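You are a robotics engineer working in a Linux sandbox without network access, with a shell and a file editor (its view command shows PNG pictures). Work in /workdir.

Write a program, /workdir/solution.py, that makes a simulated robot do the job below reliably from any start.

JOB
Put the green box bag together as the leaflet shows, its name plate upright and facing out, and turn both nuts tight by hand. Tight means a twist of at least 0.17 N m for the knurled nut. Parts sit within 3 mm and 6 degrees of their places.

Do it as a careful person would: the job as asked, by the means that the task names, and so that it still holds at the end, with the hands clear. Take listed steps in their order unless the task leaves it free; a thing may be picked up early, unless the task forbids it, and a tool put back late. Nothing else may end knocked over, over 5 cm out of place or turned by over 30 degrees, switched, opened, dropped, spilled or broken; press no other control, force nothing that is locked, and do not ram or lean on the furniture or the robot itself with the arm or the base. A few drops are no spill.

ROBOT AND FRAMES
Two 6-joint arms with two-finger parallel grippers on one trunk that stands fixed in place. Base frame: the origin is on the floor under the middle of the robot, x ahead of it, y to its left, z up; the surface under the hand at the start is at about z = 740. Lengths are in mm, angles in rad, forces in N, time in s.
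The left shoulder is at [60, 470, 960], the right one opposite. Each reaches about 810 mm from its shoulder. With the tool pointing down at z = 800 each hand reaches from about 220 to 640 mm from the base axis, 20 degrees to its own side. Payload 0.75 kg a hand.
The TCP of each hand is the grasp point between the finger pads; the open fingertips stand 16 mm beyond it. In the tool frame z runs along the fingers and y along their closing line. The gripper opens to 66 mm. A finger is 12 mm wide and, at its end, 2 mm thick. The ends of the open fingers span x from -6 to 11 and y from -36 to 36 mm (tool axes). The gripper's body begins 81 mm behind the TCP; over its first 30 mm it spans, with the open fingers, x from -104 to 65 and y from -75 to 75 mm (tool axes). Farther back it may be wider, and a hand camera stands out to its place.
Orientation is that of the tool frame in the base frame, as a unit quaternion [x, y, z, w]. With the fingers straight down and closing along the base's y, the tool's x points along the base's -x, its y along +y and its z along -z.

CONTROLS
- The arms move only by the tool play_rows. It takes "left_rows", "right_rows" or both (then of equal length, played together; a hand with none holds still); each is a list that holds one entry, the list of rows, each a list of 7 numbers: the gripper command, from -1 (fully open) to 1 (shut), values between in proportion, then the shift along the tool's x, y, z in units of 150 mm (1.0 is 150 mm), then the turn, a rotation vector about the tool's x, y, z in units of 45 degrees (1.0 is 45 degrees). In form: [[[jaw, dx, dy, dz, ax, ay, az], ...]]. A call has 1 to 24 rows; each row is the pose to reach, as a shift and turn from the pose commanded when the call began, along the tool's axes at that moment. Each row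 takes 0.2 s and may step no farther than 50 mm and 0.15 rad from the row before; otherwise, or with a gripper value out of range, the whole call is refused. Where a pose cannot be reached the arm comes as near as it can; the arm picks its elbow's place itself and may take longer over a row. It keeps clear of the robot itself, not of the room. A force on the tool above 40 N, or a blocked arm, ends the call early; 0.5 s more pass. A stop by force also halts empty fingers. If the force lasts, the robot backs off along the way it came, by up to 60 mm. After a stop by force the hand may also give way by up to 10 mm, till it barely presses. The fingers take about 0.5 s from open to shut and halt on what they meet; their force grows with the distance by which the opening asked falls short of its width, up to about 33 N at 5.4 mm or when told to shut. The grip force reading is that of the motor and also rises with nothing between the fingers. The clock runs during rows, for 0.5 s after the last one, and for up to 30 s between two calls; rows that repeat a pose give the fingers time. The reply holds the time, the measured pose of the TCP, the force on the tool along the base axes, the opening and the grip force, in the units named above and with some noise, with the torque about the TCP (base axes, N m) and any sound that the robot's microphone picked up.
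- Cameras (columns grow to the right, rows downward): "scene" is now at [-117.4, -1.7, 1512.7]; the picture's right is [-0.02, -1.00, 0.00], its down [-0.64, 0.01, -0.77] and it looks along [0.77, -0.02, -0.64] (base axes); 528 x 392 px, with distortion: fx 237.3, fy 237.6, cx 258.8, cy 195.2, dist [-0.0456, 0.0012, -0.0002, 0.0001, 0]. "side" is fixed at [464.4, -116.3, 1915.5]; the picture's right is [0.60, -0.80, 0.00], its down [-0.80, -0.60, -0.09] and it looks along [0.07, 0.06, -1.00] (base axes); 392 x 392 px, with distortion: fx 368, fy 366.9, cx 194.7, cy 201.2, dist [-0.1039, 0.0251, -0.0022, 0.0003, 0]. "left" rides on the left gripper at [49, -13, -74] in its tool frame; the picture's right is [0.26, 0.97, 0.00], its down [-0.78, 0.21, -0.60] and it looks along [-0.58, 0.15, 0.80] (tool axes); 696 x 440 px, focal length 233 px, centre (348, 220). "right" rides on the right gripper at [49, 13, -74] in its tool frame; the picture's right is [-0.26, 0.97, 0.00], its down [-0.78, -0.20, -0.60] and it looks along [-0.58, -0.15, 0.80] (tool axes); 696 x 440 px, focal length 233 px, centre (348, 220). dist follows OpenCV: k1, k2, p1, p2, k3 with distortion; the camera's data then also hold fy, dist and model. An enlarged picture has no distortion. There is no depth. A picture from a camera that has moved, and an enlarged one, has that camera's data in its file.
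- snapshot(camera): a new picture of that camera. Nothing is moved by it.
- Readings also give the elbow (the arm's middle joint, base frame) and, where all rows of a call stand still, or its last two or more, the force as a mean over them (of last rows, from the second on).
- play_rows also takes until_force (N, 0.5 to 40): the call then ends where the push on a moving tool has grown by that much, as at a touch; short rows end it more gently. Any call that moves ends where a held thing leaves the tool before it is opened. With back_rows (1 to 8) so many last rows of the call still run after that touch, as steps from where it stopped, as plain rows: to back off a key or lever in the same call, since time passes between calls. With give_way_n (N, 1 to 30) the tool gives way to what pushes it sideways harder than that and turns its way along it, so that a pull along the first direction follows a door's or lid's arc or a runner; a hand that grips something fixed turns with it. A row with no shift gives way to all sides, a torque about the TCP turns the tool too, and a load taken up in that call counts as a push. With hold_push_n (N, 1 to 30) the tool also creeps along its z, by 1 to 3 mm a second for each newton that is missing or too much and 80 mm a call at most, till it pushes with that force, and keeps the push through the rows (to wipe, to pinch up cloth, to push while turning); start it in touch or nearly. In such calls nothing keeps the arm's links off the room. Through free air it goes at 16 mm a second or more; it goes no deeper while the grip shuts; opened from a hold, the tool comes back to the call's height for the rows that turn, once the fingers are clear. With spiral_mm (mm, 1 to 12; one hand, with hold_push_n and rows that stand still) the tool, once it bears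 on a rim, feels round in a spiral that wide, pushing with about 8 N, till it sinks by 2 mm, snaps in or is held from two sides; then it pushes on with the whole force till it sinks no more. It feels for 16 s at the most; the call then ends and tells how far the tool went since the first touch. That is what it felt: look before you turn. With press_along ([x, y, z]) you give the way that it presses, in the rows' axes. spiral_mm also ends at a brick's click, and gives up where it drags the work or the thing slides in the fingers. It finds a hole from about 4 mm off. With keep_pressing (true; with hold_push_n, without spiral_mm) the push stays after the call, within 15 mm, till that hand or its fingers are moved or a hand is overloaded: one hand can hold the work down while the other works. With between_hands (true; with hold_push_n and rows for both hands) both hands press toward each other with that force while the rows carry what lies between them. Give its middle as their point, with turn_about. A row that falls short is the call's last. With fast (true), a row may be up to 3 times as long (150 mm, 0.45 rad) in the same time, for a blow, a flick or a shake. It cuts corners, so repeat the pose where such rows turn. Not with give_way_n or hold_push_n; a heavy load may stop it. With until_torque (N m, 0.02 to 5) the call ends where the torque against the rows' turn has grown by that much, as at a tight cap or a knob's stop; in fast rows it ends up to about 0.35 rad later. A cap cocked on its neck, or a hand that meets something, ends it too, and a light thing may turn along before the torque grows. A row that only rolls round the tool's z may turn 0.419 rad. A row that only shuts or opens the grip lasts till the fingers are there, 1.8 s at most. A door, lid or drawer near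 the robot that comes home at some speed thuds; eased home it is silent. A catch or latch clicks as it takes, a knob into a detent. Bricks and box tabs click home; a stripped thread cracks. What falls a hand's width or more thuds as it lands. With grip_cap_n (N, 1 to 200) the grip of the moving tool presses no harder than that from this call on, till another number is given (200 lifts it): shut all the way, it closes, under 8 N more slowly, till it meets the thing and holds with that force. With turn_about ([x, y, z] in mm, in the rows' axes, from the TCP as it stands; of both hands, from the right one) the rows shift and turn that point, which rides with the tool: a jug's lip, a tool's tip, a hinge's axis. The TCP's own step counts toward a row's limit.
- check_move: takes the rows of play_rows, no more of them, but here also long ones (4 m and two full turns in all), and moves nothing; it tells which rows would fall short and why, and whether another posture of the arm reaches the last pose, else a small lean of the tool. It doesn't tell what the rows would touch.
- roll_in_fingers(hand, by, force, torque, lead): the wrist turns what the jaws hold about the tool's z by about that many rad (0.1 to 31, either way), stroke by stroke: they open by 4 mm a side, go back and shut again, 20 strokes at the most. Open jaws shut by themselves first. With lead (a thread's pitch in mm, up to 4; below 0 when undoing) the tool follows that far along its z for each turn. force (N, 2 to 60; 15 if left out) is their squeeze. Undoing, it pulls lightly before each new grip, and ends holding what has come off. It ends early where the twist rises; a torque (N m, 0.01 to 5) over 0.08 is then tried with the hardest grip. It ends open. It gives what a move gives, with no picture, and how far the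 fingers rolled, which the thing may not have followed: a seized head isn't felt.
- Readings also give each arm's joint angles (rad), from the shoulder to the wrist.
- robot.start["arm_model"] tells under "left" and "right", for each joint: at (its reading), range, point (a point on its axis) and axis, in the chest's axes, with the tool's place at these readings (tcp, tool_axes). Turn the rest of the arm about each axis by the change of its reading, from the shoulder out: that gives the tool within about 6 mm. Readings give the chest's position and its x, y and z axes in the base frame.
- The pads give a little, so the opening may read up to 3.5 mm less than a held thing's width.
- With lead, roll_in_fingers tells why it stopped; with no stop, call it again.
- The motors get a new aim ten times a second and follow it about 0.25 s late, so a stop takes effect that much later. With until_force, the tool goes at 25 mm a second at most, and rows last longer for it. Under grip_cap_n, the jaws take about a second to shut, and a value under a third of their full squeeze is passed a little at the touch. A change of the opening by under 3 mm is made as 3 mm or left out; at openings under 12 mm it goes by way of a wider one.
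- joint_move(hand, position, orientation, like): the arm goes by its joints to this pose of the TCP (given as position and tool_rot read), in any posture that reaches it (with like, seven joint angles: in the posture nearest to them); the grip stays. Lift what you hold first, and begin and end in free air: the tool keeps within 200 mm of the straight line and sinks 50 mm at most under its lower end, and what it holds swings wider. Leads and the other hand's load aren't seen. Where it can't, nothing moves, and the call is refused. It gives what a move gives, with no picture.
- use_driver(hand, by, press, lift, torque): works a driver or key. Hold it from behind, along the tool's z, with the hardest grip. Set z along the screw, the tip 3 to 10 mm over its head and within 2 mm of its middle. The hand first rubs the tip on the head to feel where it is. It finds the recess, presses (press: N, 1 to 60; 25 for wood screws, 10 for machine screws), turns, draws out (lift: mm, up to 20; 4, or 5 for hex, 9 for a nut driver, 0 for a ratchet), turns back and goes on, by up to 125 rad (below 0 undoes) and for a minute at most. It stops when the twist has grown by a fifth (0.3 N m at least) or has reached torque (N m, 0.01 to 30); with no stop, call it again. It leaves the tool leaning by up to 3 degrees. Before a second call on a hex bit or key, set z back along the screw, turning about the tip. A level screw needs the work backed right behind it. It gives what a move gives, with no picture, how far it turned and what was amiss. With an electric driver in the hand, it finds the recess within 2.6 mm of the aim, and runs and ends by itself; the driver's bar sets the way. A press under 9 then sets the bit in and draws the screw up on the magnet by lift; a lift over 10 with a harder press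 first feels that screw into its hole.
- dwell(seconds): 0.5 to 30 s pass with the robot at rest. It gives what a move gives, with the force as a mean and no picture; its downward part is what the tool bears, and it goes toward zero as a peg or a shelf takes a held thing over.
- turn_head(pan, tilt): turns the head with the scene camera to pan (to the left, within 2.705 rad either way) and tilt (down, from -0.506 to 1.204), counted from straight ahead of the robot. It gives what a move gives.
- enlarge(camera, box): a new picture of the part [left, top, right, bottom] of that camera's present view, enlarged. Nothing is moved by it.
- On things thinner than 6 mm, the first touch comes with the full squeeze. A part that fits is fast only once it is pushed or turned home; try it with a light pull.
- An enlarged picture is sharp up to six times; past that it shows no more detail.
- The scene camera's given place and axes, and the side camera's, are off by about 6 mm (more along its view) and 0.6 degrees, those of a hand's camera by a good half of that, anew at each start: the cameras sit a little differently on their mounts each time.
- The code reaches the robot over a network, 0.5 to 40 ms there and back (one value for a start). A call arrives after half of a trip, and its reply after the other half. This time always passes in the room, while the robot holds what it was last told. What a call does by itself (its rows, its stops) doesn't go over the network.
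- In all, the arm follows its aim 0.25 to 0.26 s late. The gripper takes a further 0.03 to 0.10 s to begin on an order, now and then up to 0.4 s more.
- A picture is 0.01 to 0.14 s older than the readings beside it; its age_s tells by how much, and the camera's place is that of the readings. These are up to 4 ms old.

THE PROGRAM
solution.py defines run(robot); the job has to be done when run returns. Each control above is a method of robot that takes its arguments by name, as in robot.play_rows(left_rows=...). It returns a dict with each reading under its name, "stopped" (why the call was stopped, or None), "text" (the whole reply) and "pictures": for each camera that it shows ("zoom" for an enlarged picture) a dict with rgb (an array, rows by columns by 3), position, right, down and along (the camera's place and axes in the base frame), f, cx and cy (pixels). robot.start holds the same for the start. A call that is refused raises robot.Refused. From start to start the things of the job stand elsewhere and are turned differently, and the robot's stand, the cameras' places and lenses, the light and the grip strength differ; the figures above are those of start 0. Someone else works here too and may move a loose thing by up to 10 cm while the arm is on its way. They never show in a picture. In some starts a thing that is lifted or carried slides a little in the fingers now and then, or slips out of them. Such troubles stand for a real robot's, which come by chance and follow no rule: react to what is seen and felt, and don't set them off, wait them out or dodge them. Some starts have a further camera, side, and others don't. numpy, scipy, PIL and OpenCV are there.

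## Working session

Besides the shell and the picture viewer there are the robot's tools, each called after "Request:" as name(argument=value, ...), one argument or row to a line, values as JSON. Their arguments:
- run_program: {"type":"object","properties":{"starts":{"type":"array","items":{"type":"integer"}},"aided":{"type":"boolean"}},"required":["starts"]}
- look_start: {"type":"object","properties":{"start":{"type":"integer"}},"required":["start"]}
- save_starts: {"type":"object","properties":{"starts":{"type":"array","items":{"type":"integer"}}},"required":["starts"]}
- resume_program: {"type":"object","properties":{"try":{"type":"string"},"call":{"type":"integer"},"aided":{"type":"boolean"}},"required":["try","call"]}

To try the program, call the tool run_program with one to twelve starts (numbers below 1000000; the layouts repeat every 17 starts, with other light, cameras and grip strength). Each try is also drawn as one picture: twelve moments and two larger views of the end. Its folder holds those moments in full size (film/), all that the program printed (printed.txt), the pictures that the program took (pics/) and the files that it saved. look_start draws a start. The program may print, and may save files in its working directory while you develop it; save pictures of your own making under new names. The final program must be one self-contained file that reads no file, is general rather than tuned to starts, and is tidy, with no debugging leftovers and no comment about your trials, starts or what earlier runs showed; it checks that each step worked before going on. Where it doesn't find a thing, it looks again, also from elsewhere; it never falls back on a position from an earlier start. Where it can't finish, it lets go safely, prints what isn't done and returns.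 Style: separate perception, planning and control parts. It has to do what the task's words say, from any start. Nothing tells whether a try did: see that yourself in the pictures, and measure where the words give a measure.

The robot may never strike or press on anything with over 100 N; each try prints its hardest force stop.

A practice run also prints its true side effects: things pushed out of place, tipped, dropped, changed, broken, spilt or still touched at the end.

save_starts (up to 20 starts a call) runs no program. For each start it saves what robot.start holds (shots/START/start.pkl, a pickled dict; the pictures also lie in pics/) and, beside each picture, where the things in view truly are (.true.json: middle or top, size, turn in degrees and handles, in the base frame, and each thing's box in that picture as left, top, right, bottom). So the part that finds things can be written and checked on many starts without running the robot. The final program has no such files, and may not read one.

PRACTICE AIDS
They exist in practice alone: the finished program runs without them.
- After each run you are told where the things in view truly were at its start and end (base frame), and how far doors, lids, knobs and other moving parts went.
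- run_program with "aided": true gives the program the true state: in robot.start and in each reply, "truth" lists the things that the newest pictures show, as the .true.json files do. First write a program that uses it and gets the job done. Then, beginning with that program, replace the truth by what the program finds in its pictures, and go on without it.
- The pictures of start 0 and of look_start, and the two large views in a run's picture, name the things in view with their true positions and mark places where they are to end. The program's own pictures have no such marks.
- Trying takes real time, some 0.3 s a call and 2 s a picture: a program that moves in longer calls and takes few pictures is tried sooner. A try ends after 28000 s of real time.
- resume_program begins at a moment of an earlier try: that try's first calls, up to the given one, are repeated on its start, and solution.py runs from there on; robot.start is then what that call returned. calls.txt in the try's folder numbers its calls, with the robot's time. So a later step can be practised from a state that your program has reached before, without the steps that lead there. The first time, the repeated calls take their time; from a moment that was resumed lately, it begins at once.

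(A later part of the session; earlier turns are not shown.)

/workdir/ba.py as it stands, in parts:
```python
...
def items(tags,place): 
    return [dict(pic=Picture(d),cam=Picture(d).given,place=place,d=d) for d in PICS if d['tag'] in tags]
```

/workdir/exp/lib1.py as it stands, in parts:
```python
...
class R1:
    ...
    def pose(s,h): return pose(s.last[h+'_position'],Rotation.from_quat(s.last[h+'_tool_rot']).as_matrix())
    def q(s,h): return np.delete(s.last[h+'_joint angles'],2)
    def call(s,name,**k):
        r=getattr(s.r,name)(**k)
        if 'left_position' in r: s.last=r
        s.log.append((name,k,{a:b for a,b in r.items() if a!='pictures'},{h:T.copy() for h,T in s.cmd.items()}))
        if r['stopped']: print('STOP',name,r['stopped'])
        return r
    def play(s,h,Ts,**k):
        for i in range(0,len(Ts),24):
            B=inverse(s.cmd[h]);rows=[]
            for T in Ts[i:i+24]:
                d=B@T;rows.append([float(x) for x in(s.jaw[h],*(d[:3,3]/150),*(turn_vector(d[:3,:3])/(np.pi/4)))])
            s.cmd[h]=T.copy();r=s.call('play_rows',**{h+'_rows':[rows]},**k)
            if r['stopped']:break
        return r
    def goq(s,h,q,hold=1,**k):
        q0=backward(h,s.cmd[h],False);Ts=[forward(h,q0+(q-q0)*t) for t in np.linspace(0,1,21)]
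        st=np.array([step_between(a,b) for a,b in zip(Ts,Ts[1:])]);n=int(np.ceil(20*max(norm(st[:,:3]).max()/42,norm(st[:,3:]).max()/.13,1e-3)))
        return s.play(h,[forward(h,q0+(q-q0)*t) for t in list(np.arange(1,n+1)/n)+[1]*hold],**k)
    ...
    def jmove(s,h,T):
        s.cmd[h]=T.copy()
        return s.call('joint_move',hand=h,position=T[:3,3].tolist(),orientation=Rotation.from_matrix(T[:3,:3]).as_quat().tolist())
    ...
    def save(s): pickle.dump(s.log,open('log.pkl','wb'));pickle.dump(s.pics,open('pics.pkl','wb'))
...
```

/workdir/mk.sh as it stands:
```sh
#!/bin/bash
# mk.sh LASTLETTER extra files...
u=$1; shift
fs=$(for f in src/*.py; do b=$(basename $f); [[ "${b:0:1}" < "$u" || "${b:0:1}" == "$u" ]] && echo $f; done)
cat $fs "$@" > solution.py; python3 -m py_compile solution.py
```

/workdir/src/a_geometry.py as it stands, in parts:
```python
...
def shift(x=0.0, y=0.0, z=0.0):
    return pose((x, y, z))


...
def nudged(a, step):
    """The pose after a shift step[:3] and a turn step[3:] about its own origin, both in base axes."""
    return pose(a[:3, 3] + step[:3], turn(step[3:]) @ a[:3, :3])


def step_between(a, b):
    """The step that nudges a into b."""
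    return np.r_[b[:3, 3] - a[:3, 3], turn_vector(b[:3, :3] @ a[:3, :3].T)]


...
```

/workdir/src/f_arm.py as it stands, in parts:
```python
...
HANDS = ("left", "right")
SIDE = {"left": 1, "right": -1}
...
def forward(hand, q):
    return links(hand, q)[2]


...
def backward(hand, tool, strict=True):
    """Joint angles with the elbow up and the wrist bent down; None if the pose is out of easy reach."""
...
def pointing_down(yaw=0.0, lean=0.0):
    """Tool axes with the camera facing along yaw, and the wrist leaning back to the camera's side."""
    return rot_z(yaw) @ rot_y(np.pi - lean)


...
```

```bash
cd /workdir && cat src/f_arm.py exp/lib1.py exp/models0.py dev.py mont.py
```

```text
# =============================================================================
# Planning 1: the arms' kinematics
# =============================================================================

HANDS = ("left", "right")
SIDE = {"left": 1, "right": -1}
SHOULDER = {hand: np.array([60.0, 470.0 * side, 960.0]) for hand, side in SIDE.items()}
UPPER_ARM, FOREARM, TOOL_LENGTH = np.array([59.55, 0.0, 300.0]), 300.0, 199.8
JOINT_LOW = np.array([-3.0, -1.75, 0.40, -2.6, 0.35, -2.95])
JOINT_HIGH = np.array([3.0, 1.15, 3.00, 2.6, 2.15, 2.95])


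def other(hand):
    return "left" if hand == "right" else "right"


def links(hand, q):
    """Points on the six joints, their axes, and the tool's pose."""
    spin = -SIDE[hand]
    points, axes, axes_now, at = [], [], np.eye(3), SHOULDER[hand]
    offsets = (0, 0, 0), UPPER_ARM, (0, 0, FOREARM), (0, 0, 0), (0, 0, 0), (0, 0, TOOL_LENGTH)
    for angle, rolls, offset in zip(q, (1, 0, 0, 1, 0, 1), offsets):
        axis = np.array([0.0, 1 - rolls, spin * rolls])
        points.append(at)
        axes.append(axes_now @ axis)
        axes_now = axes_now @ turn(axis * angle)
        at = at + axes_now @ offset
    return np.array(points), np.array(axes), pose(at, axes_now)


def forward(hand, q):
    return links(hand, q)[2]


def jacobian(hand, q, point=None):
    """How a point riding on the tool (the TCP if none) shifts and turns with the joints."""
    points, axes, tool = links(hand, q)
    return np.vstack([np.cross(axes, (tool[:3, 3] if point is None else point) - points).T, axes.T])


def backward(hand, tool, strict=True):
    """Joint angles with the elbow up and the wrist bent down; None if the pose is out of easy reach."""
    spin = -SIDE[hand]
    wrist = tool[:3, 3] - TOOL_LENGTH * tool[:3, 2] - SHOULDER[hand]
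    upper, crook = norm(UPPER_ARM), np.arctan2(UPPER_ARM[0], UPPER_ARM[2])
    bend = np.arccos(np.clip((wrist @ wrist - upper ** 2 - FOREARM ** 2) / (2 * upper * FOREARM), -1, 0.998))
    waist = np.arctan2(wrist[1], wrist[0])
    lift = (np.arctan2(norm(wrist[:2]), wrist[2]) - crook
            - np.arctan2(FOREARM * np.sin(bend), upper + FOREARM * np.cos(bend)))
    m = (rot_z(waist) @ rot_y(lift + bend + crook)).T @ tool[:3, :3]
    q = np.array([spin * waist, lift, bend + crook, spin * np.arctan2(m[1, 2], m[0, 2]),
                  np.arccos(np.clip(m[2, 2], -1, 1)), spin * np.arctan2(m[2, 1], -m[2, 0])])
    return q if not strict or ((q > JOINT_LOW) & (q < JOINT_HIGH)).all() else None


def pointing_down(yaw=0.0, lean=0.0):
    """Tool axes with the camera facing along yaw, and the wrist leaning back to the camera's side."""
    return rot_z(yaw) @ rot_y(np.pi - lean)


def nominal_mount(hand):
    """The hand camera's pose in the tool frame, as built."""
    side = SIDE[hand]
    axes = np.array([[0.256 * side, 0.967, 0], [-0.776, 0.2055 * side, -0.596], [-0.576, 0.153 * side, 0.803]]).T
    u, _, v = np.linalg.svd(axes)
    return pose((48.3, -12.75 * side, -73.8), u @ v)
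import pickle,time
np.set_printoptions(precision=2,suppress=True,linewidth=160)
class R1:
    def __init__(s,robot):
        s.r=robot;s.last=robot.start;s.jaw={h:-1 for h in HANDS};s.log=[];s.cmd={h:s.pose(h) for h in HANDS};s.pics=[]
    def pose(s,h): return pose(s.last[h+'_position'],Rotation.from_quat(s.last[h+'_tool_rot']).as_matrix())
    def q(s,h): return np.delete(s.last[h+'_joint angles'],2)
    def call(s,name,**k):
        r=getattr(s.r,name)(**k)
        if 'left_position' in r: s.last=r
        s.log.append((name,k,{a:b for a,b in r.items() if a!='pictures'},{h:T.copy() for h,T in s.cmd.items()}))
        if r['stopped']: print('STOP',name,r['stopped'])
        return r
    def play(s,h,Ts,**k):
        for i in range(0,len(Ts),24):
            B=inverse(s.cmd[h]);rows=[]
            for T in Ts[i:i+24]:
                d=B@T;rows.append([float(x) for x in(s.jaw[h],*(d[:3,3]/150),*(turn_vector(d[:3,:3])/(np.pi/4)))])
            s.cmd[h]=T.copy();r=s.call('play_rows',**{h+'_rows':[rows]},**k)
            if r['stopped']:break
        return r
    def goq(s,h,q,hold=1,**k):
        q0=backward(h,s.cmd[h],False);Ts=[forward(h,q0+(q-q0)*t) for t in np.linspace(0,1,21)]
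        st=np.array([step_between(a,b) for a,b in zip(Ts,Ts[1:])]);n=int(np.ceil(20*max(norm(st[:,:3]).max()/42,norm(st[:,3:]).max()/.13,1e-3)))
        return s.play(h,[forward(h,q0+(q-q0)*t) for t in list(np.arange(1,n+1)/n)+[1]*hold],**k)
    def line(s,h,T,step=40,hold=0,**k):
        d=step_between(s.cmd[h],T);n=int(np.ceil(max(norm(d[:3])/step,norm(d[3:])/.13,1e-3)))
        return s.play(h,[nudged(s.cmd[h],d*t) for t in list(np.arange(1,n+1)/n)+[1]*hold],**k)
    def jmove(s,h,T):
        s.cmd[h]=T.copy()
        return s.call('joint_move',hand=h,position=T[:3,3].tolist(),orientation=Rotation.from_matrix(T[:3,:3]).as_quat().tolist())
    def grip(s,h,j,n=3,**k):
        s.jaw[h]=j;return s.call('play_rows',**{h+'_rows':[[[j,0,0,0,0,0,0]]*n]},**k)
    def keep(s,p,cam,tag):
        s.pics.append(dict(p,cam=cam,tag=tag,read={k:v for k,v in s.last.items() if k not in('pictures','text')},cmd={h:T.copy() for h,T in s.cmd.items()}));return p
    def snap(s,c,tag=''): return s.keep(s.call('snapshot',camera=c)['pictures'][c],c,tag)
    def zoom(s,c,box,tag=''): return s.keep(s.call('enlarge',camera=c,box=[float(b) for b in box])['pictures']['zoom'],c,tag)
    def zoom_at(s,h,t,w,tag=''):
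        l=apply(inverse(s.pose(h)@nominal_mount(h)),t);u=np.array([348,220])+233.1*l[:2]/l[2]
        x=np.clip(u[0]-w/2,0,696-w);y=np.clip(u[1]-w*.316,0,440-w*.632);return s.zoom(h,[x,y,x+w,y+w*.632],tag)
    def save(s): pickle.dump(s.log,open('log.pkl','wb'));pickle.dump(s.pics,open('pics.pkl','wb'))
def viewpose(h,target,R,dist,uv=(348,130)):
    M=nominal_mount(h);ray=M[:3,:3]@unit(np.array([(uv[0]-348)/233.1,(uv[1]-220)/233.1,1]))
    return pose(np.asarray(target)-R@(M[:3,3]+ray*dist),R)
def m_bag(H=105,L=110,W=36,r=4.9,cx=80,cy=31,sx=95,sr=3,sc=1,sh=134,po=29,pi=25.6,pl=21.6,pd=8,ps=5,pt=103,plt=99,pb=67,pbt=70.4,grain=2):
    rb=rounded_box((-L,L),(-W,W),(0,H),r)
    P=[]
    for s in(1,-1):
        e=rb.copy();e[:,0]=np.where(rb[:,0]<0,cx,rb[:,0]);P.append(('green',mirrored(e,x=s)))
        e=rb.copy();e[:,1]=np.where(rb[:,1]<0,cy,rb[:,1]);e[:,0]=np.sign(rb[:,0])*cx;P.append(('green',mirrored(e,y=s)))
        P.append(('brass',lathe(s*sx,0,[(sr,H),(sr,sh-sc),(sr-sc,sh)],24)))
        P.append(('brass',box((s*pi,s*po),(-W-pd,-W),(pbt,pt))))
        P.append(('brass',box((s*pl,s*pi),(-W-pd,-W-ps),(pbt,plt))))
    P.append(('brass',box((-po,po),(-W-pd,-W),(pb,pbt))))
    P.append(('green',box((-cx,cx),(-cy,cy),(0,5))))
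    return Shape(P,grain=grain,keep=lambda p:(p[:,2]>12))
def m_rim(L=112,W=44,H=6,wx=66,wy=22,hx=95,hr=4):
    P=[('brass',box((s*wx,s*L),(-W,W),(0,H))) for s in(1,-1)]+[('brass',box((-wx,wx),(s*wy,s*W),(0,H))) for s in(1,-1)]
    return Shape(P,[('hole','brass',circle(s*hx,0,H,hr,24),UP) for s in(1,-1)])
def m_handle(L=109,W=13,H=6,fi=50,hx=95,hr=4,R=59,t=6.5,z0=6,top=72):
    P=[('brass',box((s*fi,s*L),(-W,W),(0,H))) for s in(1,-1)]
    a=np.linspace(0,np.pi,17);b=np.arange(16)*np.pi/8
    rings=[np.c_[(R+t*np.cos(b))*np.cos(u),t*np.sin(b),z0+(top-t-z0+t*np.cos(b))*np.sin(u)] for u in a]
    P+=[('amber',np.vstack(rings[i:i+2])) for i in range(1,15)]
    return Shape(P,[('hole','brass',circle(s*hx,0,H,hr,24),UP) for s in(1,-1)])
def rib(a,b,y0,y1,z0,z1,tip,tl):
    return np.vstack([box((a,b),(y0,y1),(z0,z1-tl)),box((b+np.sign(a-b)*tip,b),(y0,y1),(z1,))])
def m_lining(L=79.5,W=30.5,H=96,wall=2.5,gx=34,g=3,rw=2,rd=3,rt=94,tip=.7,tl=5,r=1):
    P=[];rb=rounded_box((-L,L),(-W,W),(0,H),r)
    for s in(1,-1):
        e=rb.copy();e[:,0]=np.where(rb[:,0]<0,L-wall,rb[:,0]);P.append(('tan',mirrored(e,x=s)))
        e=rb.copy();e[:,1]=np.where(rb[:,1]<0,W-wall,rb[:,1]);e[:,0]=np.sign(rb[:,0])*(L-wall);P.append(('tan',mirrored(e,y=s)))
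        for u in(1,-1):
            for k in(1,-1): P.append(('tan',rib(u*gx+k*g,u*gx+k*(g+rw),s*(W-wall-rd),s*(W-wall),3,rt,tip,tl)))
    P.append(('tan',box((-L+wall,L-wall),(-W+wall,W-wall),(0,3))))
    return Shape(P)
def m_divider(L=27,W=2.5,H=90,g=3,rw=2,rd=5.5,rt=90,tip=.7,tl=5,r=.6):
    P=[('red',box((-L,L),(-W,W),(0,H)))]
    for s in(1,-1):
        for k in(1,-1): P.append(('red',rib(k*g,k*(g+rw),s*W,s*rd,0,rt,tip,tl)))
    return Shape(P)
def m_mirror(L=31,W=2.5,H=88,b=4,bz=4):
    loop=np.array([(-L+b,0,bz),(L-b,0,bz),(L-b,0,H-bz),(-L+b,0,H-bz)])+[0,-W,0]
    return Shape([('steel',box((-L,L),(-W,W),(0,H)))],[('glass','steel',loop,(0,-1,0))])
def m_plate(L=25,W=2,H=32):
    return Shape([('brass',box((-L,L),(-W,W),(0,H)))],grain=1)
def m_washer(R=12.5,H=8,c=1,hr=4.2):
    return Shape([('red',lathe(0,0,[(R-c,0),(R,c),(R,H-c),(R-c,H)],48))],[('red','red',circle(0,0,H,hr,24),UP)],grain=1)
def m_nut(R=12.2,H=23,zs=13,Rd=12):
    a=np.linspace(0,1.45,10)
    return Shape([('brass',lathe(0,0,[(R,0),(R,zs-1)]+[(Rd*np.cos(u),zs+(H-zs)*np.sin(u)) for u in a],48))],grain=1)
import glob,json,pickle,sys,time,os
import numpy as np, cv2
from PIL import Image
np.set_printoptions(precision=2,suppress=True,linewidth=170)
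def load_src(g,upto='y'):
    for f in sorted(glob.glob('/workdir/src/*.py')):
        if os.path.basename(f)[0]<=upto: exec(compile(open(f).read(),f,'exec'),g)
def picdata(run,n):
    if isinstance(n,str): f=n
    else:
        f=glob.glob(glob.glob(f'/workdir/runs/{run}*')[0]+f'/pics/{n:03d}_*.png')[0]
    d=json.load(open(f[:-4]+'.json'));d['rgb']=np.array(Image.open(f).convert('RGB'));return d
def draw(fit,scale=2,rot=True):
    ims={}
    for picture,*_ in fit.views:
        ims[id(picture)]=cv2.resize(picture.rgb,None,fx=scale,fy=scale,interpolation=cv2.INTER_CUBIC)
    for name,e,_ in fit.edges(900):
        s,x=e.profiles(4);good=(s*np.exp(-.5*(x/1.4)**2)).max(1)>0.15
        for p,g in zip(e.pixels,good):
            cv2.circle(ims[id(e.picture)],tuple(int(round(v*16)) for v in (p+.5)*scale-.5),int(16*1.0),(0,255,255) if g else (255,0,255),-1,cv2.LINE_AA,4)
    return [i[::-1,::-1] if (rot and abs(i.shape[1]/i.shape[0]-696/440)<.01) else i for i in ims.values()]
def sheet(ims,out='/workdir/pics/m.png',cols=2):
    w=max(i.shape[1] for i in ims);h=max(i.shape[0] for i in ims)
    M=np.zeros((h*((len(ims)+cols-1)//cols),w*cols,3),np.uint8)
    for k,i in enumerate(ims): M[k//cols*h:k//cols*h+i.shape[0],k%cols*w:k%cols*w+i.shape[1]]=i
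    Image.fromarray(M).save(out)
import sys
from PIL import Image, ImageDraw
def mont(files,out,cols=2,rot=None,scale=1):
    ims=[Image.open(f).convert('RGB') for f in files]
    ims=[i.rotate(180) if (rot if rot is not None else i.size==(696,440)) else i for i in ims]
    ims=[i.resize((int(i.width*scale),int(i.height*scale)),Image.LANCZOS) for i in ims]
    w=max(i.width for i in ims);h=max(i.height for i in ims)
    M=Image.new('RGB',(w*cols,h*((len(ims)+cols-1)//cols)))
    for k,i in enumerate(ims):
        ImageDraw.Draw(i).text((3,3),files[k].split('/')[-1],fill=(0,255,255))
        M.paste(i,(k%cols*w,k//cols*h))
    M.save(out)
if __name__=='__main__':
    import glob
    d=sys.argv[1];cols=int(sys.argv[2]);sc=float(sys.argv[3])
    d=glob.glob(f'runs/{d}*')[0]
    mont([glob.glob(f'{d}/pics/{int(n):03d}_*.png')[0] for n in sys.argv[4:]],'pics/m.png',cols,scale=sc)
```

```bash
cd /workdir && ls start0/pics shots/0 shots/0/pics runs/005_start0/pics | head -120 && cat shots/0/pics/000_scene.true.json | head -c 3500
```

```text
runs/005_start0/pics:
000_left.json
000_left.png
000_right.json
000_right.png
000_scene.json
000_scene.png
000_side.json
000_side.png
005_zoom.json
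005_zoom.png
007_zoom.json
007_zoom.png
009_zoom.json
009_zoom.png
012_zoom.json
012_zoom.png
014_zoom.json
014_zoom.png
016_zoom.json
016_zoom.png
019_zoom.json
019_zoom.png
021_zoom.json
021_zoom.png
023_zoom.json
023_zoom.png
025_zoom.json
025_zoom.png
028_zoom.json
028_zoom.png
030_zoom.json
030_zoom.png
032_zoom.json
032_zoom.png
035_zoom.json
035_zoom.png
037_zoom.json
037_zoom.png
040_zoom.json
040_zoom.png
044_zoom.json
044_zoom.png
046_zoom.json
046_zoom.png
048_zoom.json
048_zoom.png
051_zoom.json
051_zoom.png
053_zoom.json
053_zoom.png
058_zoom.json
058_zoom.png
060_zoom.json
060_zoom.png
063_zoom.json
063_zoom.png
065_zoom.json
065_zoom.png
068_zoom.json
068_zoom.png
070_zoom.json
070_zoom.png
073_zoom.json
073_zoom.png
075_zoom.json
075_zoom.png
080_zoom.json
080_zoom.png
082_zoom.json
082_zoom.png
085_zoom.json
085_zoom.png
087_zoom.json
087_zoom.png
089_zoom.json
089_zoom.png
092_zoom.json
092_zoom.png
094_zoom.json
094_zoom.png
096_zoom.json
096_zoom.png
100_zoom.json
100_zoom.png
102_zoom.json
102_zoom.png
104_zoom.json
104_zoom.png
107_zoom.json
107_zoom.png
112_zoom.json
112_zoom.png
114_zoom.json
114_zoom.png
116_zoom.json
116_zoom.png
118_zoom.json
118_zoom.png
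121_zoom.json
121_zoom.png
123_zoom.json
123_zoom.png
125_zoom.json
125_zoom.png
127_zoom.json
127_zoom.png
129_zoom.json
129_zoom.png
132_zoom.json
132_zoom.png
134_zoom.json
134_zoom.png
136_zoom.json
136_zoom.png
139_zoom.json
139_zoom.png
141_zoom.json
141_zoom.png
143_zoom.json
{"time_s": 0.0, "things": [{"name": "bag lining", "centre": [601.0, 64.0, 788.0], "size": [159.0, 61.0, 96.0], "yaw": 71.0, "tilt": 0, "foot_top_z": [740.0, 835.0], "box": [217, 203, 259, 232]}, {"name": "divider", "centre": [478.0, 378.0, 791.0], "size": [54.0, 11.0, 90.0], "yaw": -86.0, "tilt": 0, "foot_top_z": [746.0, 836.0], "box": [145, 235, 166, 251]}, {"name": "divider", "centre": [483.0, 311.0, 791.0], "size": [54.0, 11.0, 90.0], "yaw": -86.0, "tilt": 0, "foot_top_z": [746.0, 836.0], "box": [164, 233, 183, 250]}, {"name": "mirror panel", "centre": [489.0, 239.0, 790.0], "size": [62.0, 5.0, 88.0], "yaw": -86.0, "tilt": 0, "foot_top_z": [746.0, 834.0], "box": [182, 232, 203, 249]}, {"name": "name plate", "centre": [494.0, 171.0, 762.0], "size": [50.0, 4.0, 32.0], "yaw": -86.0, "tilt": 0, "foot_top_z": [746.0, 778.0], "box": [204, 240, 218, 247]}, {"name": "bag rim", "centre": [503.0, -300.0, 757.0], "size": [224.0, 88.0, 6.0], "yaw": -75.0, "tilt": 0, "foot_top_z": [754.0, 760.0], "box": [298, 226, 358, 255]}, {"name": "bag handle", "centre": [678.0, -349.0, 776.0], "size": [218.0, 26.0, 72.0], "yaw": 79.0, "tilt": 0, "foot_top_z": [740.0, 812.0], "box": [317, 200, 353, 216]}, {"name": "leather washer", "centre": [564.0, -83.0, 744.0], "size": [25.0, 25.0, 8.0], "yaw": -166.0, "tilt": 0, "foot_top_z": [740.0, 748.0]}, {"name": "leather washer", "centre": [387.0, -253.0, 744.0], "size": [25.0, 25.0, 8.0], "yaw": 99.0, "tilt": 0, "foot_top_z": [740.0, 748.0], "box": [319, 262, 326, 270]},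 {"name": "knurled nut", "centre": [414.0, 168.0, 751.0], "size": [25.0, 25.0, 23.0], "yaw": 87.0, "tilt": 0, "foot_top_z": [740.0, 763.0], "box": [206, 259, 214, 267]}, {"name": "knurled nut", "centre": [387.0, 238.0, 751.0], "size": [25.0, 25.0, 23.0], "yaw": 168.0, "tilt": 0, "foot_top_z": [740.0, 763.0], "box": [186, 265, 194, 273]}, {"name": "box bag", "centre": [466.0, -50.0, 807.0], "size": [220.0, 80.0, 134.0], "yaw": -90.0, "tilt": 0, "foot_top_z": [740.0, 874.0], "box": [238, 226, 299, 258]}, {"name": "panel holder", "centre": [486.0, 277.0, 752.0], "size": [270.0, 44.0, 24.0], "yaw": -86.0, "tilt": 0, "foot_top_z": [740.0, 764.0], "box": [150, 241, 219, 257]}, {"name": "rim rest", "centre": [503.0, -300.0, 747.0], "size": [172.0, 100.0, 14.0], "yaw": -75.0, "tilt": 0, "foot_top_z": [740.0, 754.0], "box": [305, 226, 353, 257]}]}
```

View /workdir/start0/pics/000_scene.png

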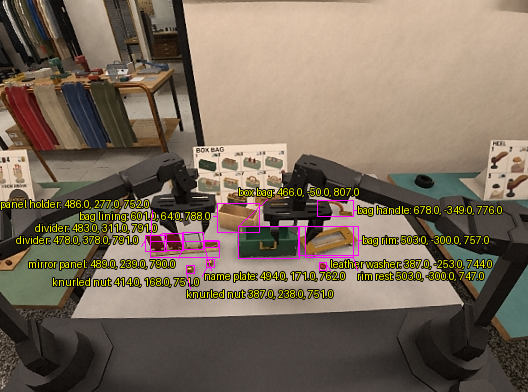

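```bash
cd /workdir && python3 - <<'E'
import pickle
P=pickle.load(open('runs/005_start0/pics.pkl','rb'))
import glob
fs=sorted(glob.glob('runs/005_start0/pics/*.png'))[4:]
print(len(P),len(fs))
print([(f.split('/')[-1][:3],p['tag']) for f,p in zip(fs,P)])
E
ls runs/003_start0/pics/*.png runs/004_start0/pics/*.png runs/002_start0/pics/*.png | sed 's/.*runs.//' | tr '\n' ' '; python3 - <<'E'
import json,glob
for s in range(17):
    T={}
    for f in glob.glob(f'/workdir/shots/{s}/pics/*.true.json'):
        for t in json.load(open(f))['things']:
            T[(t['name'],tuple(t['centre']))]=t
    o={}
    for (n,c),t in T.items(): o.setdefault(n,[]).append((int(c[0]),int(c[1]))+((int(t['yaw']),) if n in('bag lining','bag rim','bag handle','panel holder') else ()))
    print(s,' '.join(f"{k.split()[-1][:4]}{''.join(str(x).replace(' ','') for x in o.get(k,[]))}" for k in('box bag','bag lining','panel holder','knurled nut','bag rim','bag handle','leather washer')), [k for k in o if k not in('box bag','bag lining','panel holder','knurled nut','bag rim','bag handle','leather washer','divider','mirror panel','name plate','rim rest')])
E
```

```text
80 80
[('005', 'bag'), ('007', 'bag'), ('009', 'bag'), ('012', 'bag'), ('014', 'bag'), ('016', 'bag'), ('019', 'bag'), ('021', 'bag'), ('023', 'bag'), ('025', 'bag'), ('028', 'bag'), ('030', 'bag'), ('032', 'bag'), ('035', 'bag'), ('037', 'bag'), ('040', 'bag'), ('044', 'pocket'), ('046', 'pocket'), ('048', 'pocket'), ('051', 'pocket'), ('053', 'pocket'), ('058', 'rim'), ('060', 'rim'), ('063', 'rim'), ('065', 'rim'), ('068', 'rim'), ('070', 'rim'), ('073', 'rim'), ('075', 'rim'), ('080', 'handle'), ('082', 'handle'), ('085', 'handle'), ('087', 'handle'), ('089', 'handle'), ('092', 'handle'), ('094', 'handle'), ('096', 'handle'), ('100',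 'washer'), ('102', 'washer'), ('104', 'washer'), ('107', 'washer'), ('112', 'bag'), ('114', 'bag'), ('116', 'bag'), ('118', 'bag'), ('121', 'bag'), ('123', 'bag'), ('125', 'bag'), ('127', 'bag'), ('129', 'bag'), ('132', 'bag'), ('134', 'bag'), ('136', 'bag'), ('139', 'lining'), ('141', 'lining'), ('143', 'lining'), ('145', 'lining'), ('147', 'lining'), ('150', 'lining'), ('152', 'lining'), ('154', 'lining'), ('160', 'divider'), ('162', 'divider'), ('164', 'divider'), ('167', 'divider'), ('169', 'divider'), ('171', 'divider'), ('173', 'divider'), ('176', 'divider'), ('180', 'mirror'), ('183', 'mirror'), ('185', 'mirror'), ('187', 'mirror'), ('189', 'mirror'), ('191', 'mirror'), ('196', 'nut'), ('198', 'nut'), ('200', 'nut'), ('202', 'nut'), ('205', 'nut')]
002_start0/pics/000_left.png 002_start0/pics/000_right.png 002_start0/pics/000_scene.png 002_start0/pics/000_side.png 002_start0/pics/001_zoom.png 002_start0/pics/002_zoom.png 002_start0/pics/003_zoom.png 002_start0/pics/004_zoom.png 002_start0/pics/005_zoom.png 002_start0/pics/006_zoom.png 003_start0/pics/000_left.png 003_start0/pics/000_right.png 003_start0/pics/000_scene.png 003_start0/pics/000_side.png 003_start0/pics/003_scene.png 003_start0/pics/004_zoom.png 003_start0/pics/005_zoom.png 003_start0/pics/006_zoom.png 003_start0/pics/007_zoom.png 003_start0/pics/011_right.png 003_start0/pics/012_zoom.png 003_start0/pics/017_right.png 003_start0/pics/018_zoom.png 003_start0/pics/023_right.png 003_start0/pics/024_zoom.png 003_start0/pics/028_right.png 003_start0/pics/029_zoom.png 003_start0/pics/034_right.png 003_start0/pics/035_zoom.png 003_start0/pics/040_right.png 003_start0/pics/041_zoom.png 003_start0/pics/047_left.png 003_start0/pics/048_zoom.png 003_start0/pics/053_left.png 003_start0/pics/054_zoom.png 003_start0/pics/058_left.png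 003_start0/pics/059_zoom.png 003_start0/pics/064_left.png 003_start0/pics/065_zoom.png 003_start0/pics/069_left.png 003_start0/pics/070_zoom.png 003_start0/pics/073_left.png 004_start0/pics/000_left.png 004_start0/pics/000_right.png 004_start0/pics/000_scene.png 004_start0/pics/000_side.png 004_start0/pics/005_right.png 004_start0/pics/007_right.png 004_start0/pics/009_right.png 004_start0/pics/011_right.png 004_start0/pics/014_right.png 004_start0/pics/017_left.png 004_start0/pics/019_left.png 004_start0/pics/022_left.png 004_start0/pics/024_left.png 004_start0/pics/026_left.png 004_start0/pics/033_left.png 004_start0/pics/034_zoom.png 004_start0/pics/036_left.png 004_start0/pics/037_zoom.png 004_start0/pics/039_scene.png 004_start0/pics/040_zoom.png 004_start0/pics/042_right.png 004_start0/pics/134_scene.png 0 bag(466,-50) lini(601,64,71) hold(486,277,-86) nut(414,168)(387,238) rim(503,-300,-75) hand(678,-349,79) wash(564,-83)(387,-253) []
1 bag(466,-50) lini(583,114,-83) hold(456,272,-100) nut(329,106)(254,134) rim(448,-338,-90) hand(596,-385,-54) wash(280,-220)(655,-176) []
2 bag(466,-50) lini(588,159,85) hold(453,257,-93) nut(383,-4)(343,99) rim(414,-318,-67) hand(654,-138,94) wash(533,-350)(620,-328) []
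3 bag(466,-100) lini(599,172,144) hold(406,177,-83) nut(263,-13)(317,200) rim(416,-352,-104) hand(563,-286,-86) wash(622,-232)(319,-195) []
4 bag(466,0) lini(594,210,16) hold(452,294,-98) nut(261,43)(263,230) rim(566,-291,-75) hand(701,-203,84) wash(565,55)(548,-98) []
5 bag(466,50) lini(608,251,93) hold(483,387,-82) nut(481,215)(328,242) rim(485,-254,-107) hand(618,-158,-79) wash(685,-225)(557,-4) []
6 bag(466,-50) lini(600,43,-101) hold(531,281,-101) nut(380,-74)(365,197) rim(526,-354,-86) hand(286,-89,-87) wash(642,-166)(379,-247) []
7 bag(466,-100) lini(291,301,169) hold(555,171,-99) nut(331,-49)(445,186) rim(373,-364,-88) hand(684,-414,132) wash(646,-161)(544,-190) []
8 bag(466,-150) lini(666,189,89) hold(475,140,-90) nut(421,9)(353,19) rim(468,-419,-64) hand(610,-421,89) wash(379,-188)(231,-283) []
9 bag(466,-100) lini(583,89,88) hold(492,234,-86) nut(333,175)(419,167) rim(410,-346,-98) hand(644,-423,-163) wash(633,-89)(390,-173) []
10 bag(516,-50) lini(644,156,-78) hold(511,273,-104) nut(397,160)(281,201) rim(518,-327,-98) hand(679,-149,-104) wash(319,-112)(390,-217) []
11 bag(516,-50) lini(684,226,-148) hold(527,276,-82) nut(332,84)(324,281) rim(540,-338,-96) hand(710,-345,-108) wash(655,-116)(288,-291) []
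12 bag(466,50) lini(593,220,95) hold(468,320,-75) nut(376,138)(374,199) rim(459,-259,-72) hand(641,-137,-86) wash(294,-25)(621,94) []
13 bag(516,-50) lini(309,310,-3) hold nut(453,103)(233,137) rim(552,-357,-87) hand(651,-321,-87) wash(444,-82)(434,-185) []
14 bag(516,50) lini(671,134,-54) hold nut(365,130)(434,414) rim(665,-121,-71) hand(493,-237,59) wash(427,-32)(327,-136) []
15 bag(516,-150) lini(662,196,-114) hold(523,171,-89) nut(384,9)(447,30) rim(527,-430,-101) hand(719,-292,95) wash(415,-333)(622,-272) []
16 bag(466,0) lini(606,202,175) hold(441,301,-75) nut(224,231)(333,264) rim(489,-264,-97) hand(631,-224,-76) wash(583,71)(231,-323) []
```

```bash
cd /workdir && python3 mont.py 005 3 0.72 5 44 51 58 82 100 139 150 160 171 183 198
```

```text
(no output)
```

View /workdir/pics/m.png

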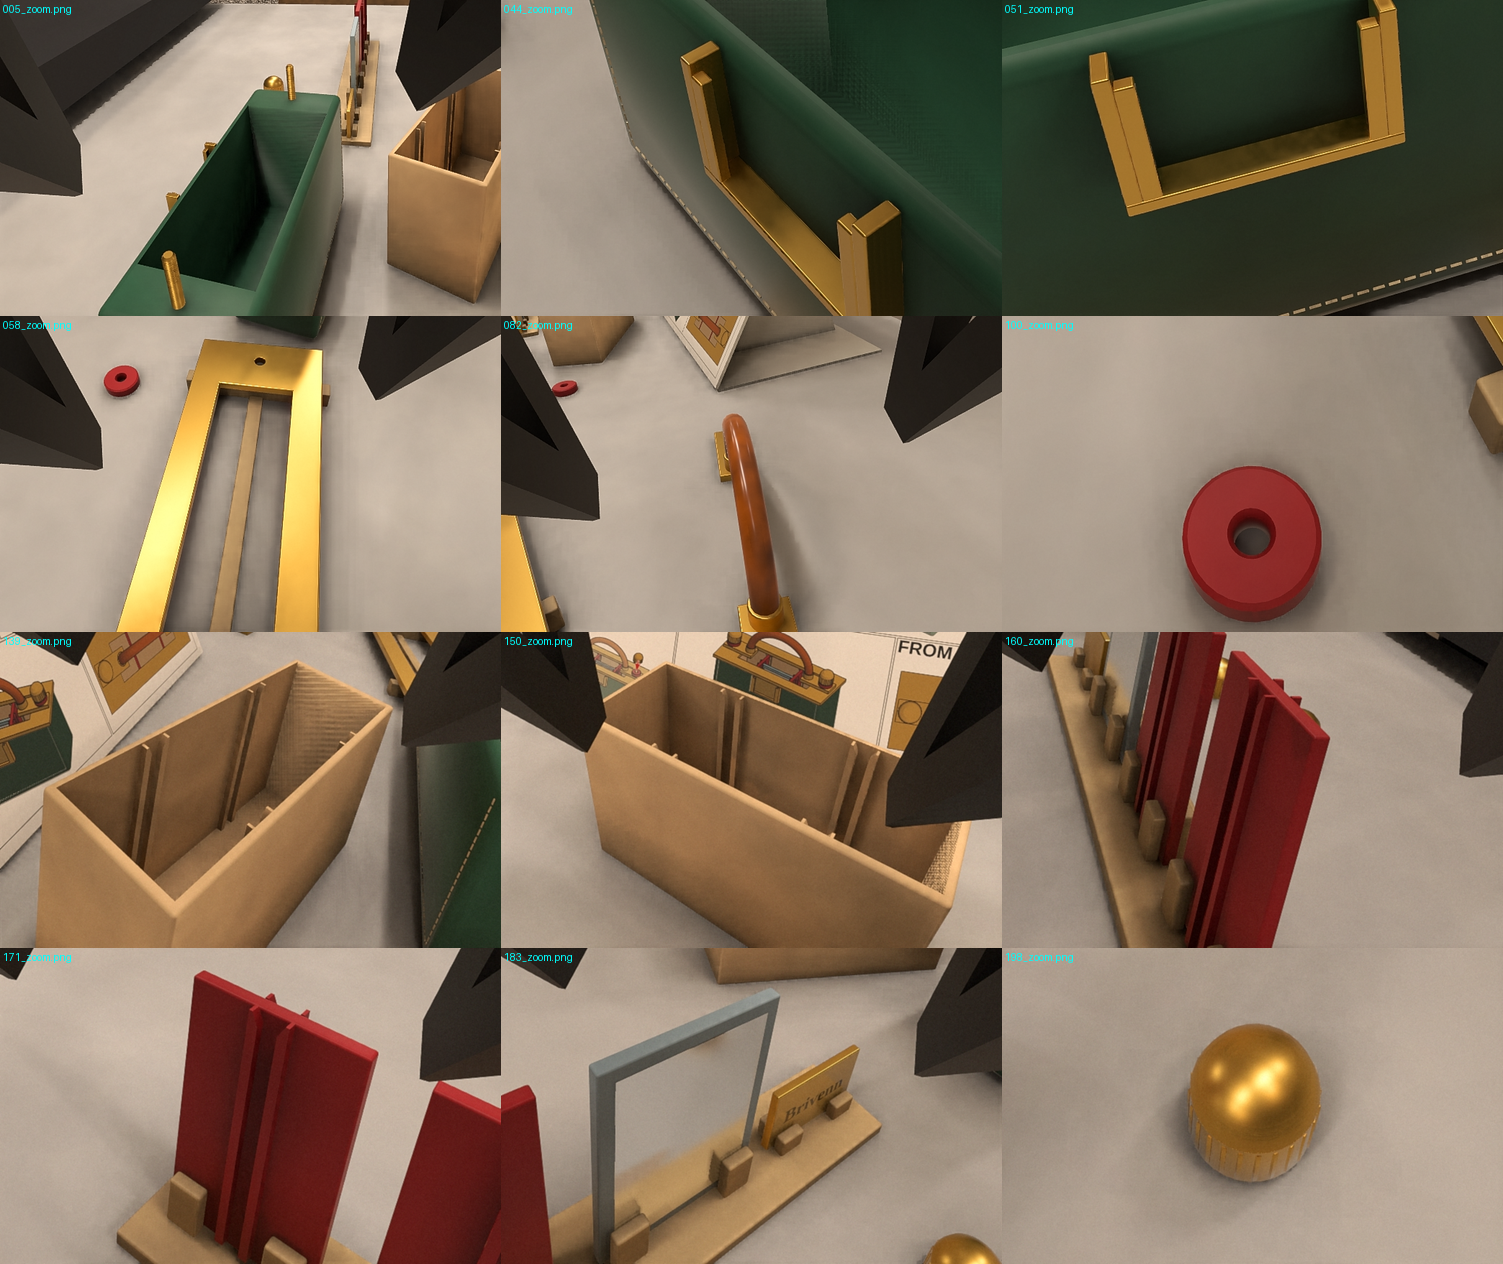

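```bash
cd /workdir && python3 mont.py 003 2 1.3 3 4 5 6
```

```text
(no output)
```

View /workdir/pics/m.png

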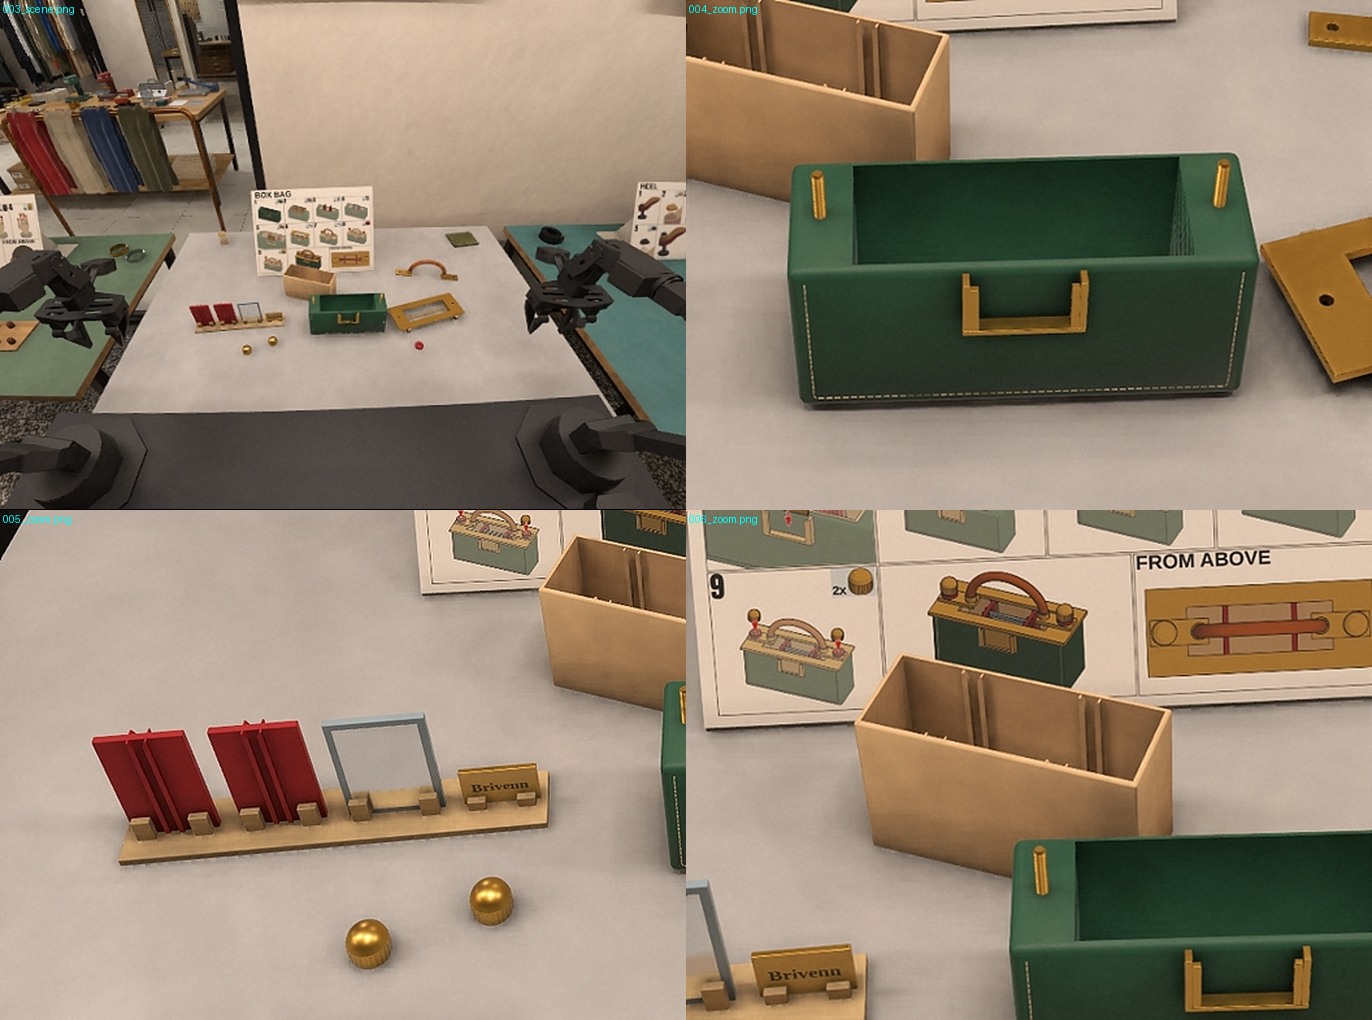

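```bash
cd /workdir && cat exp/e4.py && head -c 3000 runs/006_start3/printed.txt
```

```text
def run(robot):
    b=R1(robot)
    home={h:pose([250,SIDE[h]*450,1000],pointing_down()) for h in HANDS}
    for h in HANDS: b.jmove(h,home[h])
    h='left';q0=backward(h,pose([330,0,930],pointing_down(-90*DEG,10*DEG)));b.goq(h,q0);print(q0)
    for j,(amp,st) in enumerate(((10,1.5),(32,3),(24,2),(16,2),(12,1.5),(10,2))):
        q=q0.copy();out=[]
        n=int(amp/st)
        for s in [1]*n+[-1]*(2*n)+[1]*n:
            q[j]+=s*st/1000;b.play(h,[forward(h,q)]);out.append(((q-q0)[j]*1000,*((b.q(h)-q0)*1000)))
        out=np.array(out);print(j,' '.join(f'{a:.0f}:{c:.0f}' for a,c in out[:,[0,j+1]]),'others',np.ptp(out[:,1:],axis=0).round())
    b.goq(h,backward(h,home[h]))
    for h,p in(('right',[231,-323,756]),('right',[231,-283,756]),('left',[224,231,760]),('left',[233,137,760])):
        res=[]
        for yaw in(-135,-90,-45,0,45,90,135,180):
          for lean in(0,20):
            T=pose(p,pointing_down(yaw*DEG,lean*DEG))
            if backward(h,T) is None: continue
            B=inverse(b.cmd[h]);rows=[]
            for X in(shift(z=200)@T,T):
                d=B@X;rows.append([float(x) for x in(-1,*(d[:3,3]/150),*(turn_vector(d[:3,:3])/(np.pi/4)))])
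            r=robot.check_move(**{h+'_rows':[rows]});res.append((yaw,lean,r['text']))
        print(h,p,[(y,l) for y,l,t in res if 'short' in t],len(res));print(set(t[:200] for y,l,t in res).pop())
    b.save()
[ 1.02  0.59  1.15  0.1   1.26 -0.58]
0 2:3 3:3 5:3 6:3 8:3 9:5 8:5 6:5 5:5 3:5 2:3 0:2 -2:0 -3:0 -5:-2 -6:-4 -8:-5 -9:-7 -8:-7 -6:-7 -5:-7 -3:-7 -2:-4 0:-2 others [12. 11. 18.  3.  8.  9.]
1 3:14 6:14 9:16 12:16 15:17 18:24 21:28 24:30 27:37 30:37 27:37 24:37 21:37 18:37 15:37 12:37 9:37 6:37 3:35 0:35 -3:35 -6:33 -9:26 -12:24 -15:21 -18:21 -21:16 -24:16 -27:10 -30:7 -27:7 -24:5 -21:5 -18:5 -15:5 -12:5 -9:5 -6:5 -3:5 0:9 others [ 2. 32.  9.  5. 11.  7.]
2 2:7 4:8 6:8 8:15 10:15 12:15 14:15 16:15 18:15 20:19 22:21 24:31 22:31 20:31 18:29 16:26 14:22 12:22 10:22 8:21 6:10 4:10 2:8 0:8 -2:8 -4:7 -6:1 -8:-9 -10:-6 -12:-6 -14:-7 -16:-7 -18:-7 -20:-9 -22:-14 -24:-14 -22:-14 -20:-14 -18:-14 -16:-14 -14:-7 -12:-7 -10:-2 -8:-2 -6:0 -4:1 -2:1 0:1 others [ 0.  6. 45.  3. 14.  0.]
3 2:-2 4:-2 6:-2 8:-2 10:10 12:10 14:10 16:10 14:10 12:10 10:10 8:10 6:10 4:9 2:9 0:-0 -2:-2 -4:-2 -6:-5 -8:-5 -10:-9 -12:-9 -14:-12 -16:-12 -14:-12 -12:-12 -10:-12 -8:-12 -6:-9 -4:-7 -2:-7 0:-7 others [ 0.  2.  7. 22.  7.  2.]
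4 2:2 3:2 5:4 6:4 8:4 9:11 11:11 12:11 11:11 9:11 8:11 6:11 5:4 3:4 2:4 0:4 -2:4 -3:-1 -5:-1 -6:-1 -8:-1 -9:-3 -11:-5 -12:-5 -11:-5 -9:-5 -8:-5 -6:-7 -5:-8 -3:-5 -2:-5 0:-5 others [ 0.  1.  2.  7. 19.  0.]
5 2:-1 4:-1 6:-1 8:6 10:6 8:6 6:6 4:6 2:2 0:2 -2:2 -4:0 -6:0 -8:0 -10:0 -8:0 -6:0 -4:0 -2:0 0:0 others [ 0.  1.  2.  5. 11.  7.]
right [231, -323, 756] [(-90, 20), (-45, 20)] 4
every row is in reach
right [231, -283, 756] [(-90, 0), (-90, 20), (-45, 0), (-45, 20), (0, 0), (45, 0), (90, 0), (135, 0)] 11
right hand would fall short: row 2 (row 2: the arm would meet the robot's body; short by 54.0 mm and 0.0 rad; no clear posture reaches the last pose from here; it does with the tool turned by [0.0, 0.
left [224, 231, 760] [(-135, 0), (-135, 20), (-90, 0), (-45, 0), (0, 0), (0, 20), (45, 0), (45, 20), (90, 0), (90, 20), (180, 0), (180, 20)] 12
left hand would fall short: row 2 (row 2: the arm would meet the robot's body; short by 25.0 mm and 0.0 rad; no clear posture reaches the last pose from here; it does with the tool turned by [0.175, 0
left [233, 137, 760] [(-135, 0), (-90, 0), (-45, 0), (0, 0), (0, 20), (45, 0), (45, 20), (90, 0), (90, 20), (135, 0), (135, 20), (180, 0), (180, 20)] 14
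left hand would fall short: row 1, 2 (row 1: joint 6 at its end (1 is at the shoulder); short by 43.0 mm and 0.314 rad; no clear posture reaches the last pose from here; it does with the tool turned b
```

```bash
cd /workdir && cat > exp/e5.py <<'E'
def run(robot):
    b=R1(robot);rng=np.random.default_rng(0)
    home={h:pose([250,SIDE[h]*450,1000],pointing_down()) for h in HANDS}
    for h in HANDS: b.jmove(h,home[h])
    h='left';T0=pose([305,20,940],pointing_down(0,0));q0=backward(h,T0);b.goq(h,q0);print(q0)
    tip=shift(z=80)
    def err(T): return step_between(T@tip,b.pose(h)@tip)*[1,1,1,1000,1000,1000]
    print('down dq',(backward(h,shift(z=-10)@T0)-q0)*1000)
    # still
    for k in range(4): b.call('dwell',seconds=1);print('dwell',err(T0))
    for k in range(6): b.play(h,[b.cmd[h]]*2);print('still',err(T0))
    sg=np.array([1,1,np.sign((backward(h,shift(z=-10)@T0)-q0)[2]),1,-1,1])
    for style,(amp,ts) in enumerate(((.05,[1]),(.05,[.33,.66,1]),(.05,[.3,.55,.75,.88,.96,1]),(.05,list(np.arange(1,13)/12)),(None,None))):
        E=[];D=[];Q=[]
        for k in range(9):
            T=nudged(T0,np.r_[rng.normal(0,1,3),0,0,0]);q=backward(h,T)
            if amp is None:
                b.play(h,[forward(h,q+a*sg*np.array([.012,.03,.02,.02,.02,.015])) for a in (-1,1,-.8,.7,-.6,.5,-.4,.3,-.2,.1,0)])
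            else:
                qb=q-sg*amp*np.array([.5,1.2,.7,.7,.7,.7])
                b.play(h,[forward(h,qb)]*2+[forward(h,qb+(q-qb)*t) for t in ts])
            E.append(err(T));Q.append((b.q(h)-q)*1000)
            b.play(h,[shift(z=-z)@T for z in(4,8,12)]);D.append(err(T)-E[-1])
        print('style',style,'err',np.mean(E,0),np.std(E,0));print('   q',np.mean(Q,0),np.std(Q,0));print('   down',np.mean(D,0),np.std(D,0))
    # plain vertical approach
    E=[];D=[];Q=[]
    for k in range(9):
        T=nudged(T0,np.r_[rng.normal(0,1,3),0,0,0]);q=backward(h,T)
        b.play(h,[shift(z=z)@T for z in(30,30,20,10,0)]);E.append(err(T));Q.append((b.q(h)-q)*1000)
        b.play(h,[shift(z=-z)@T for z in(4,8,12)]);D.append(err(T)-E[-1])
    print('plain err',np.mean(E,0),np.std(E,0));print('   q',np.mean(Q,0),np.std(Q,0));print('   down',np.mean(D,0),np.std(D,0))
    b.save()
E
./mk.sh f exp/lib1.py exp/e5.py
```

```text
(no output)
```

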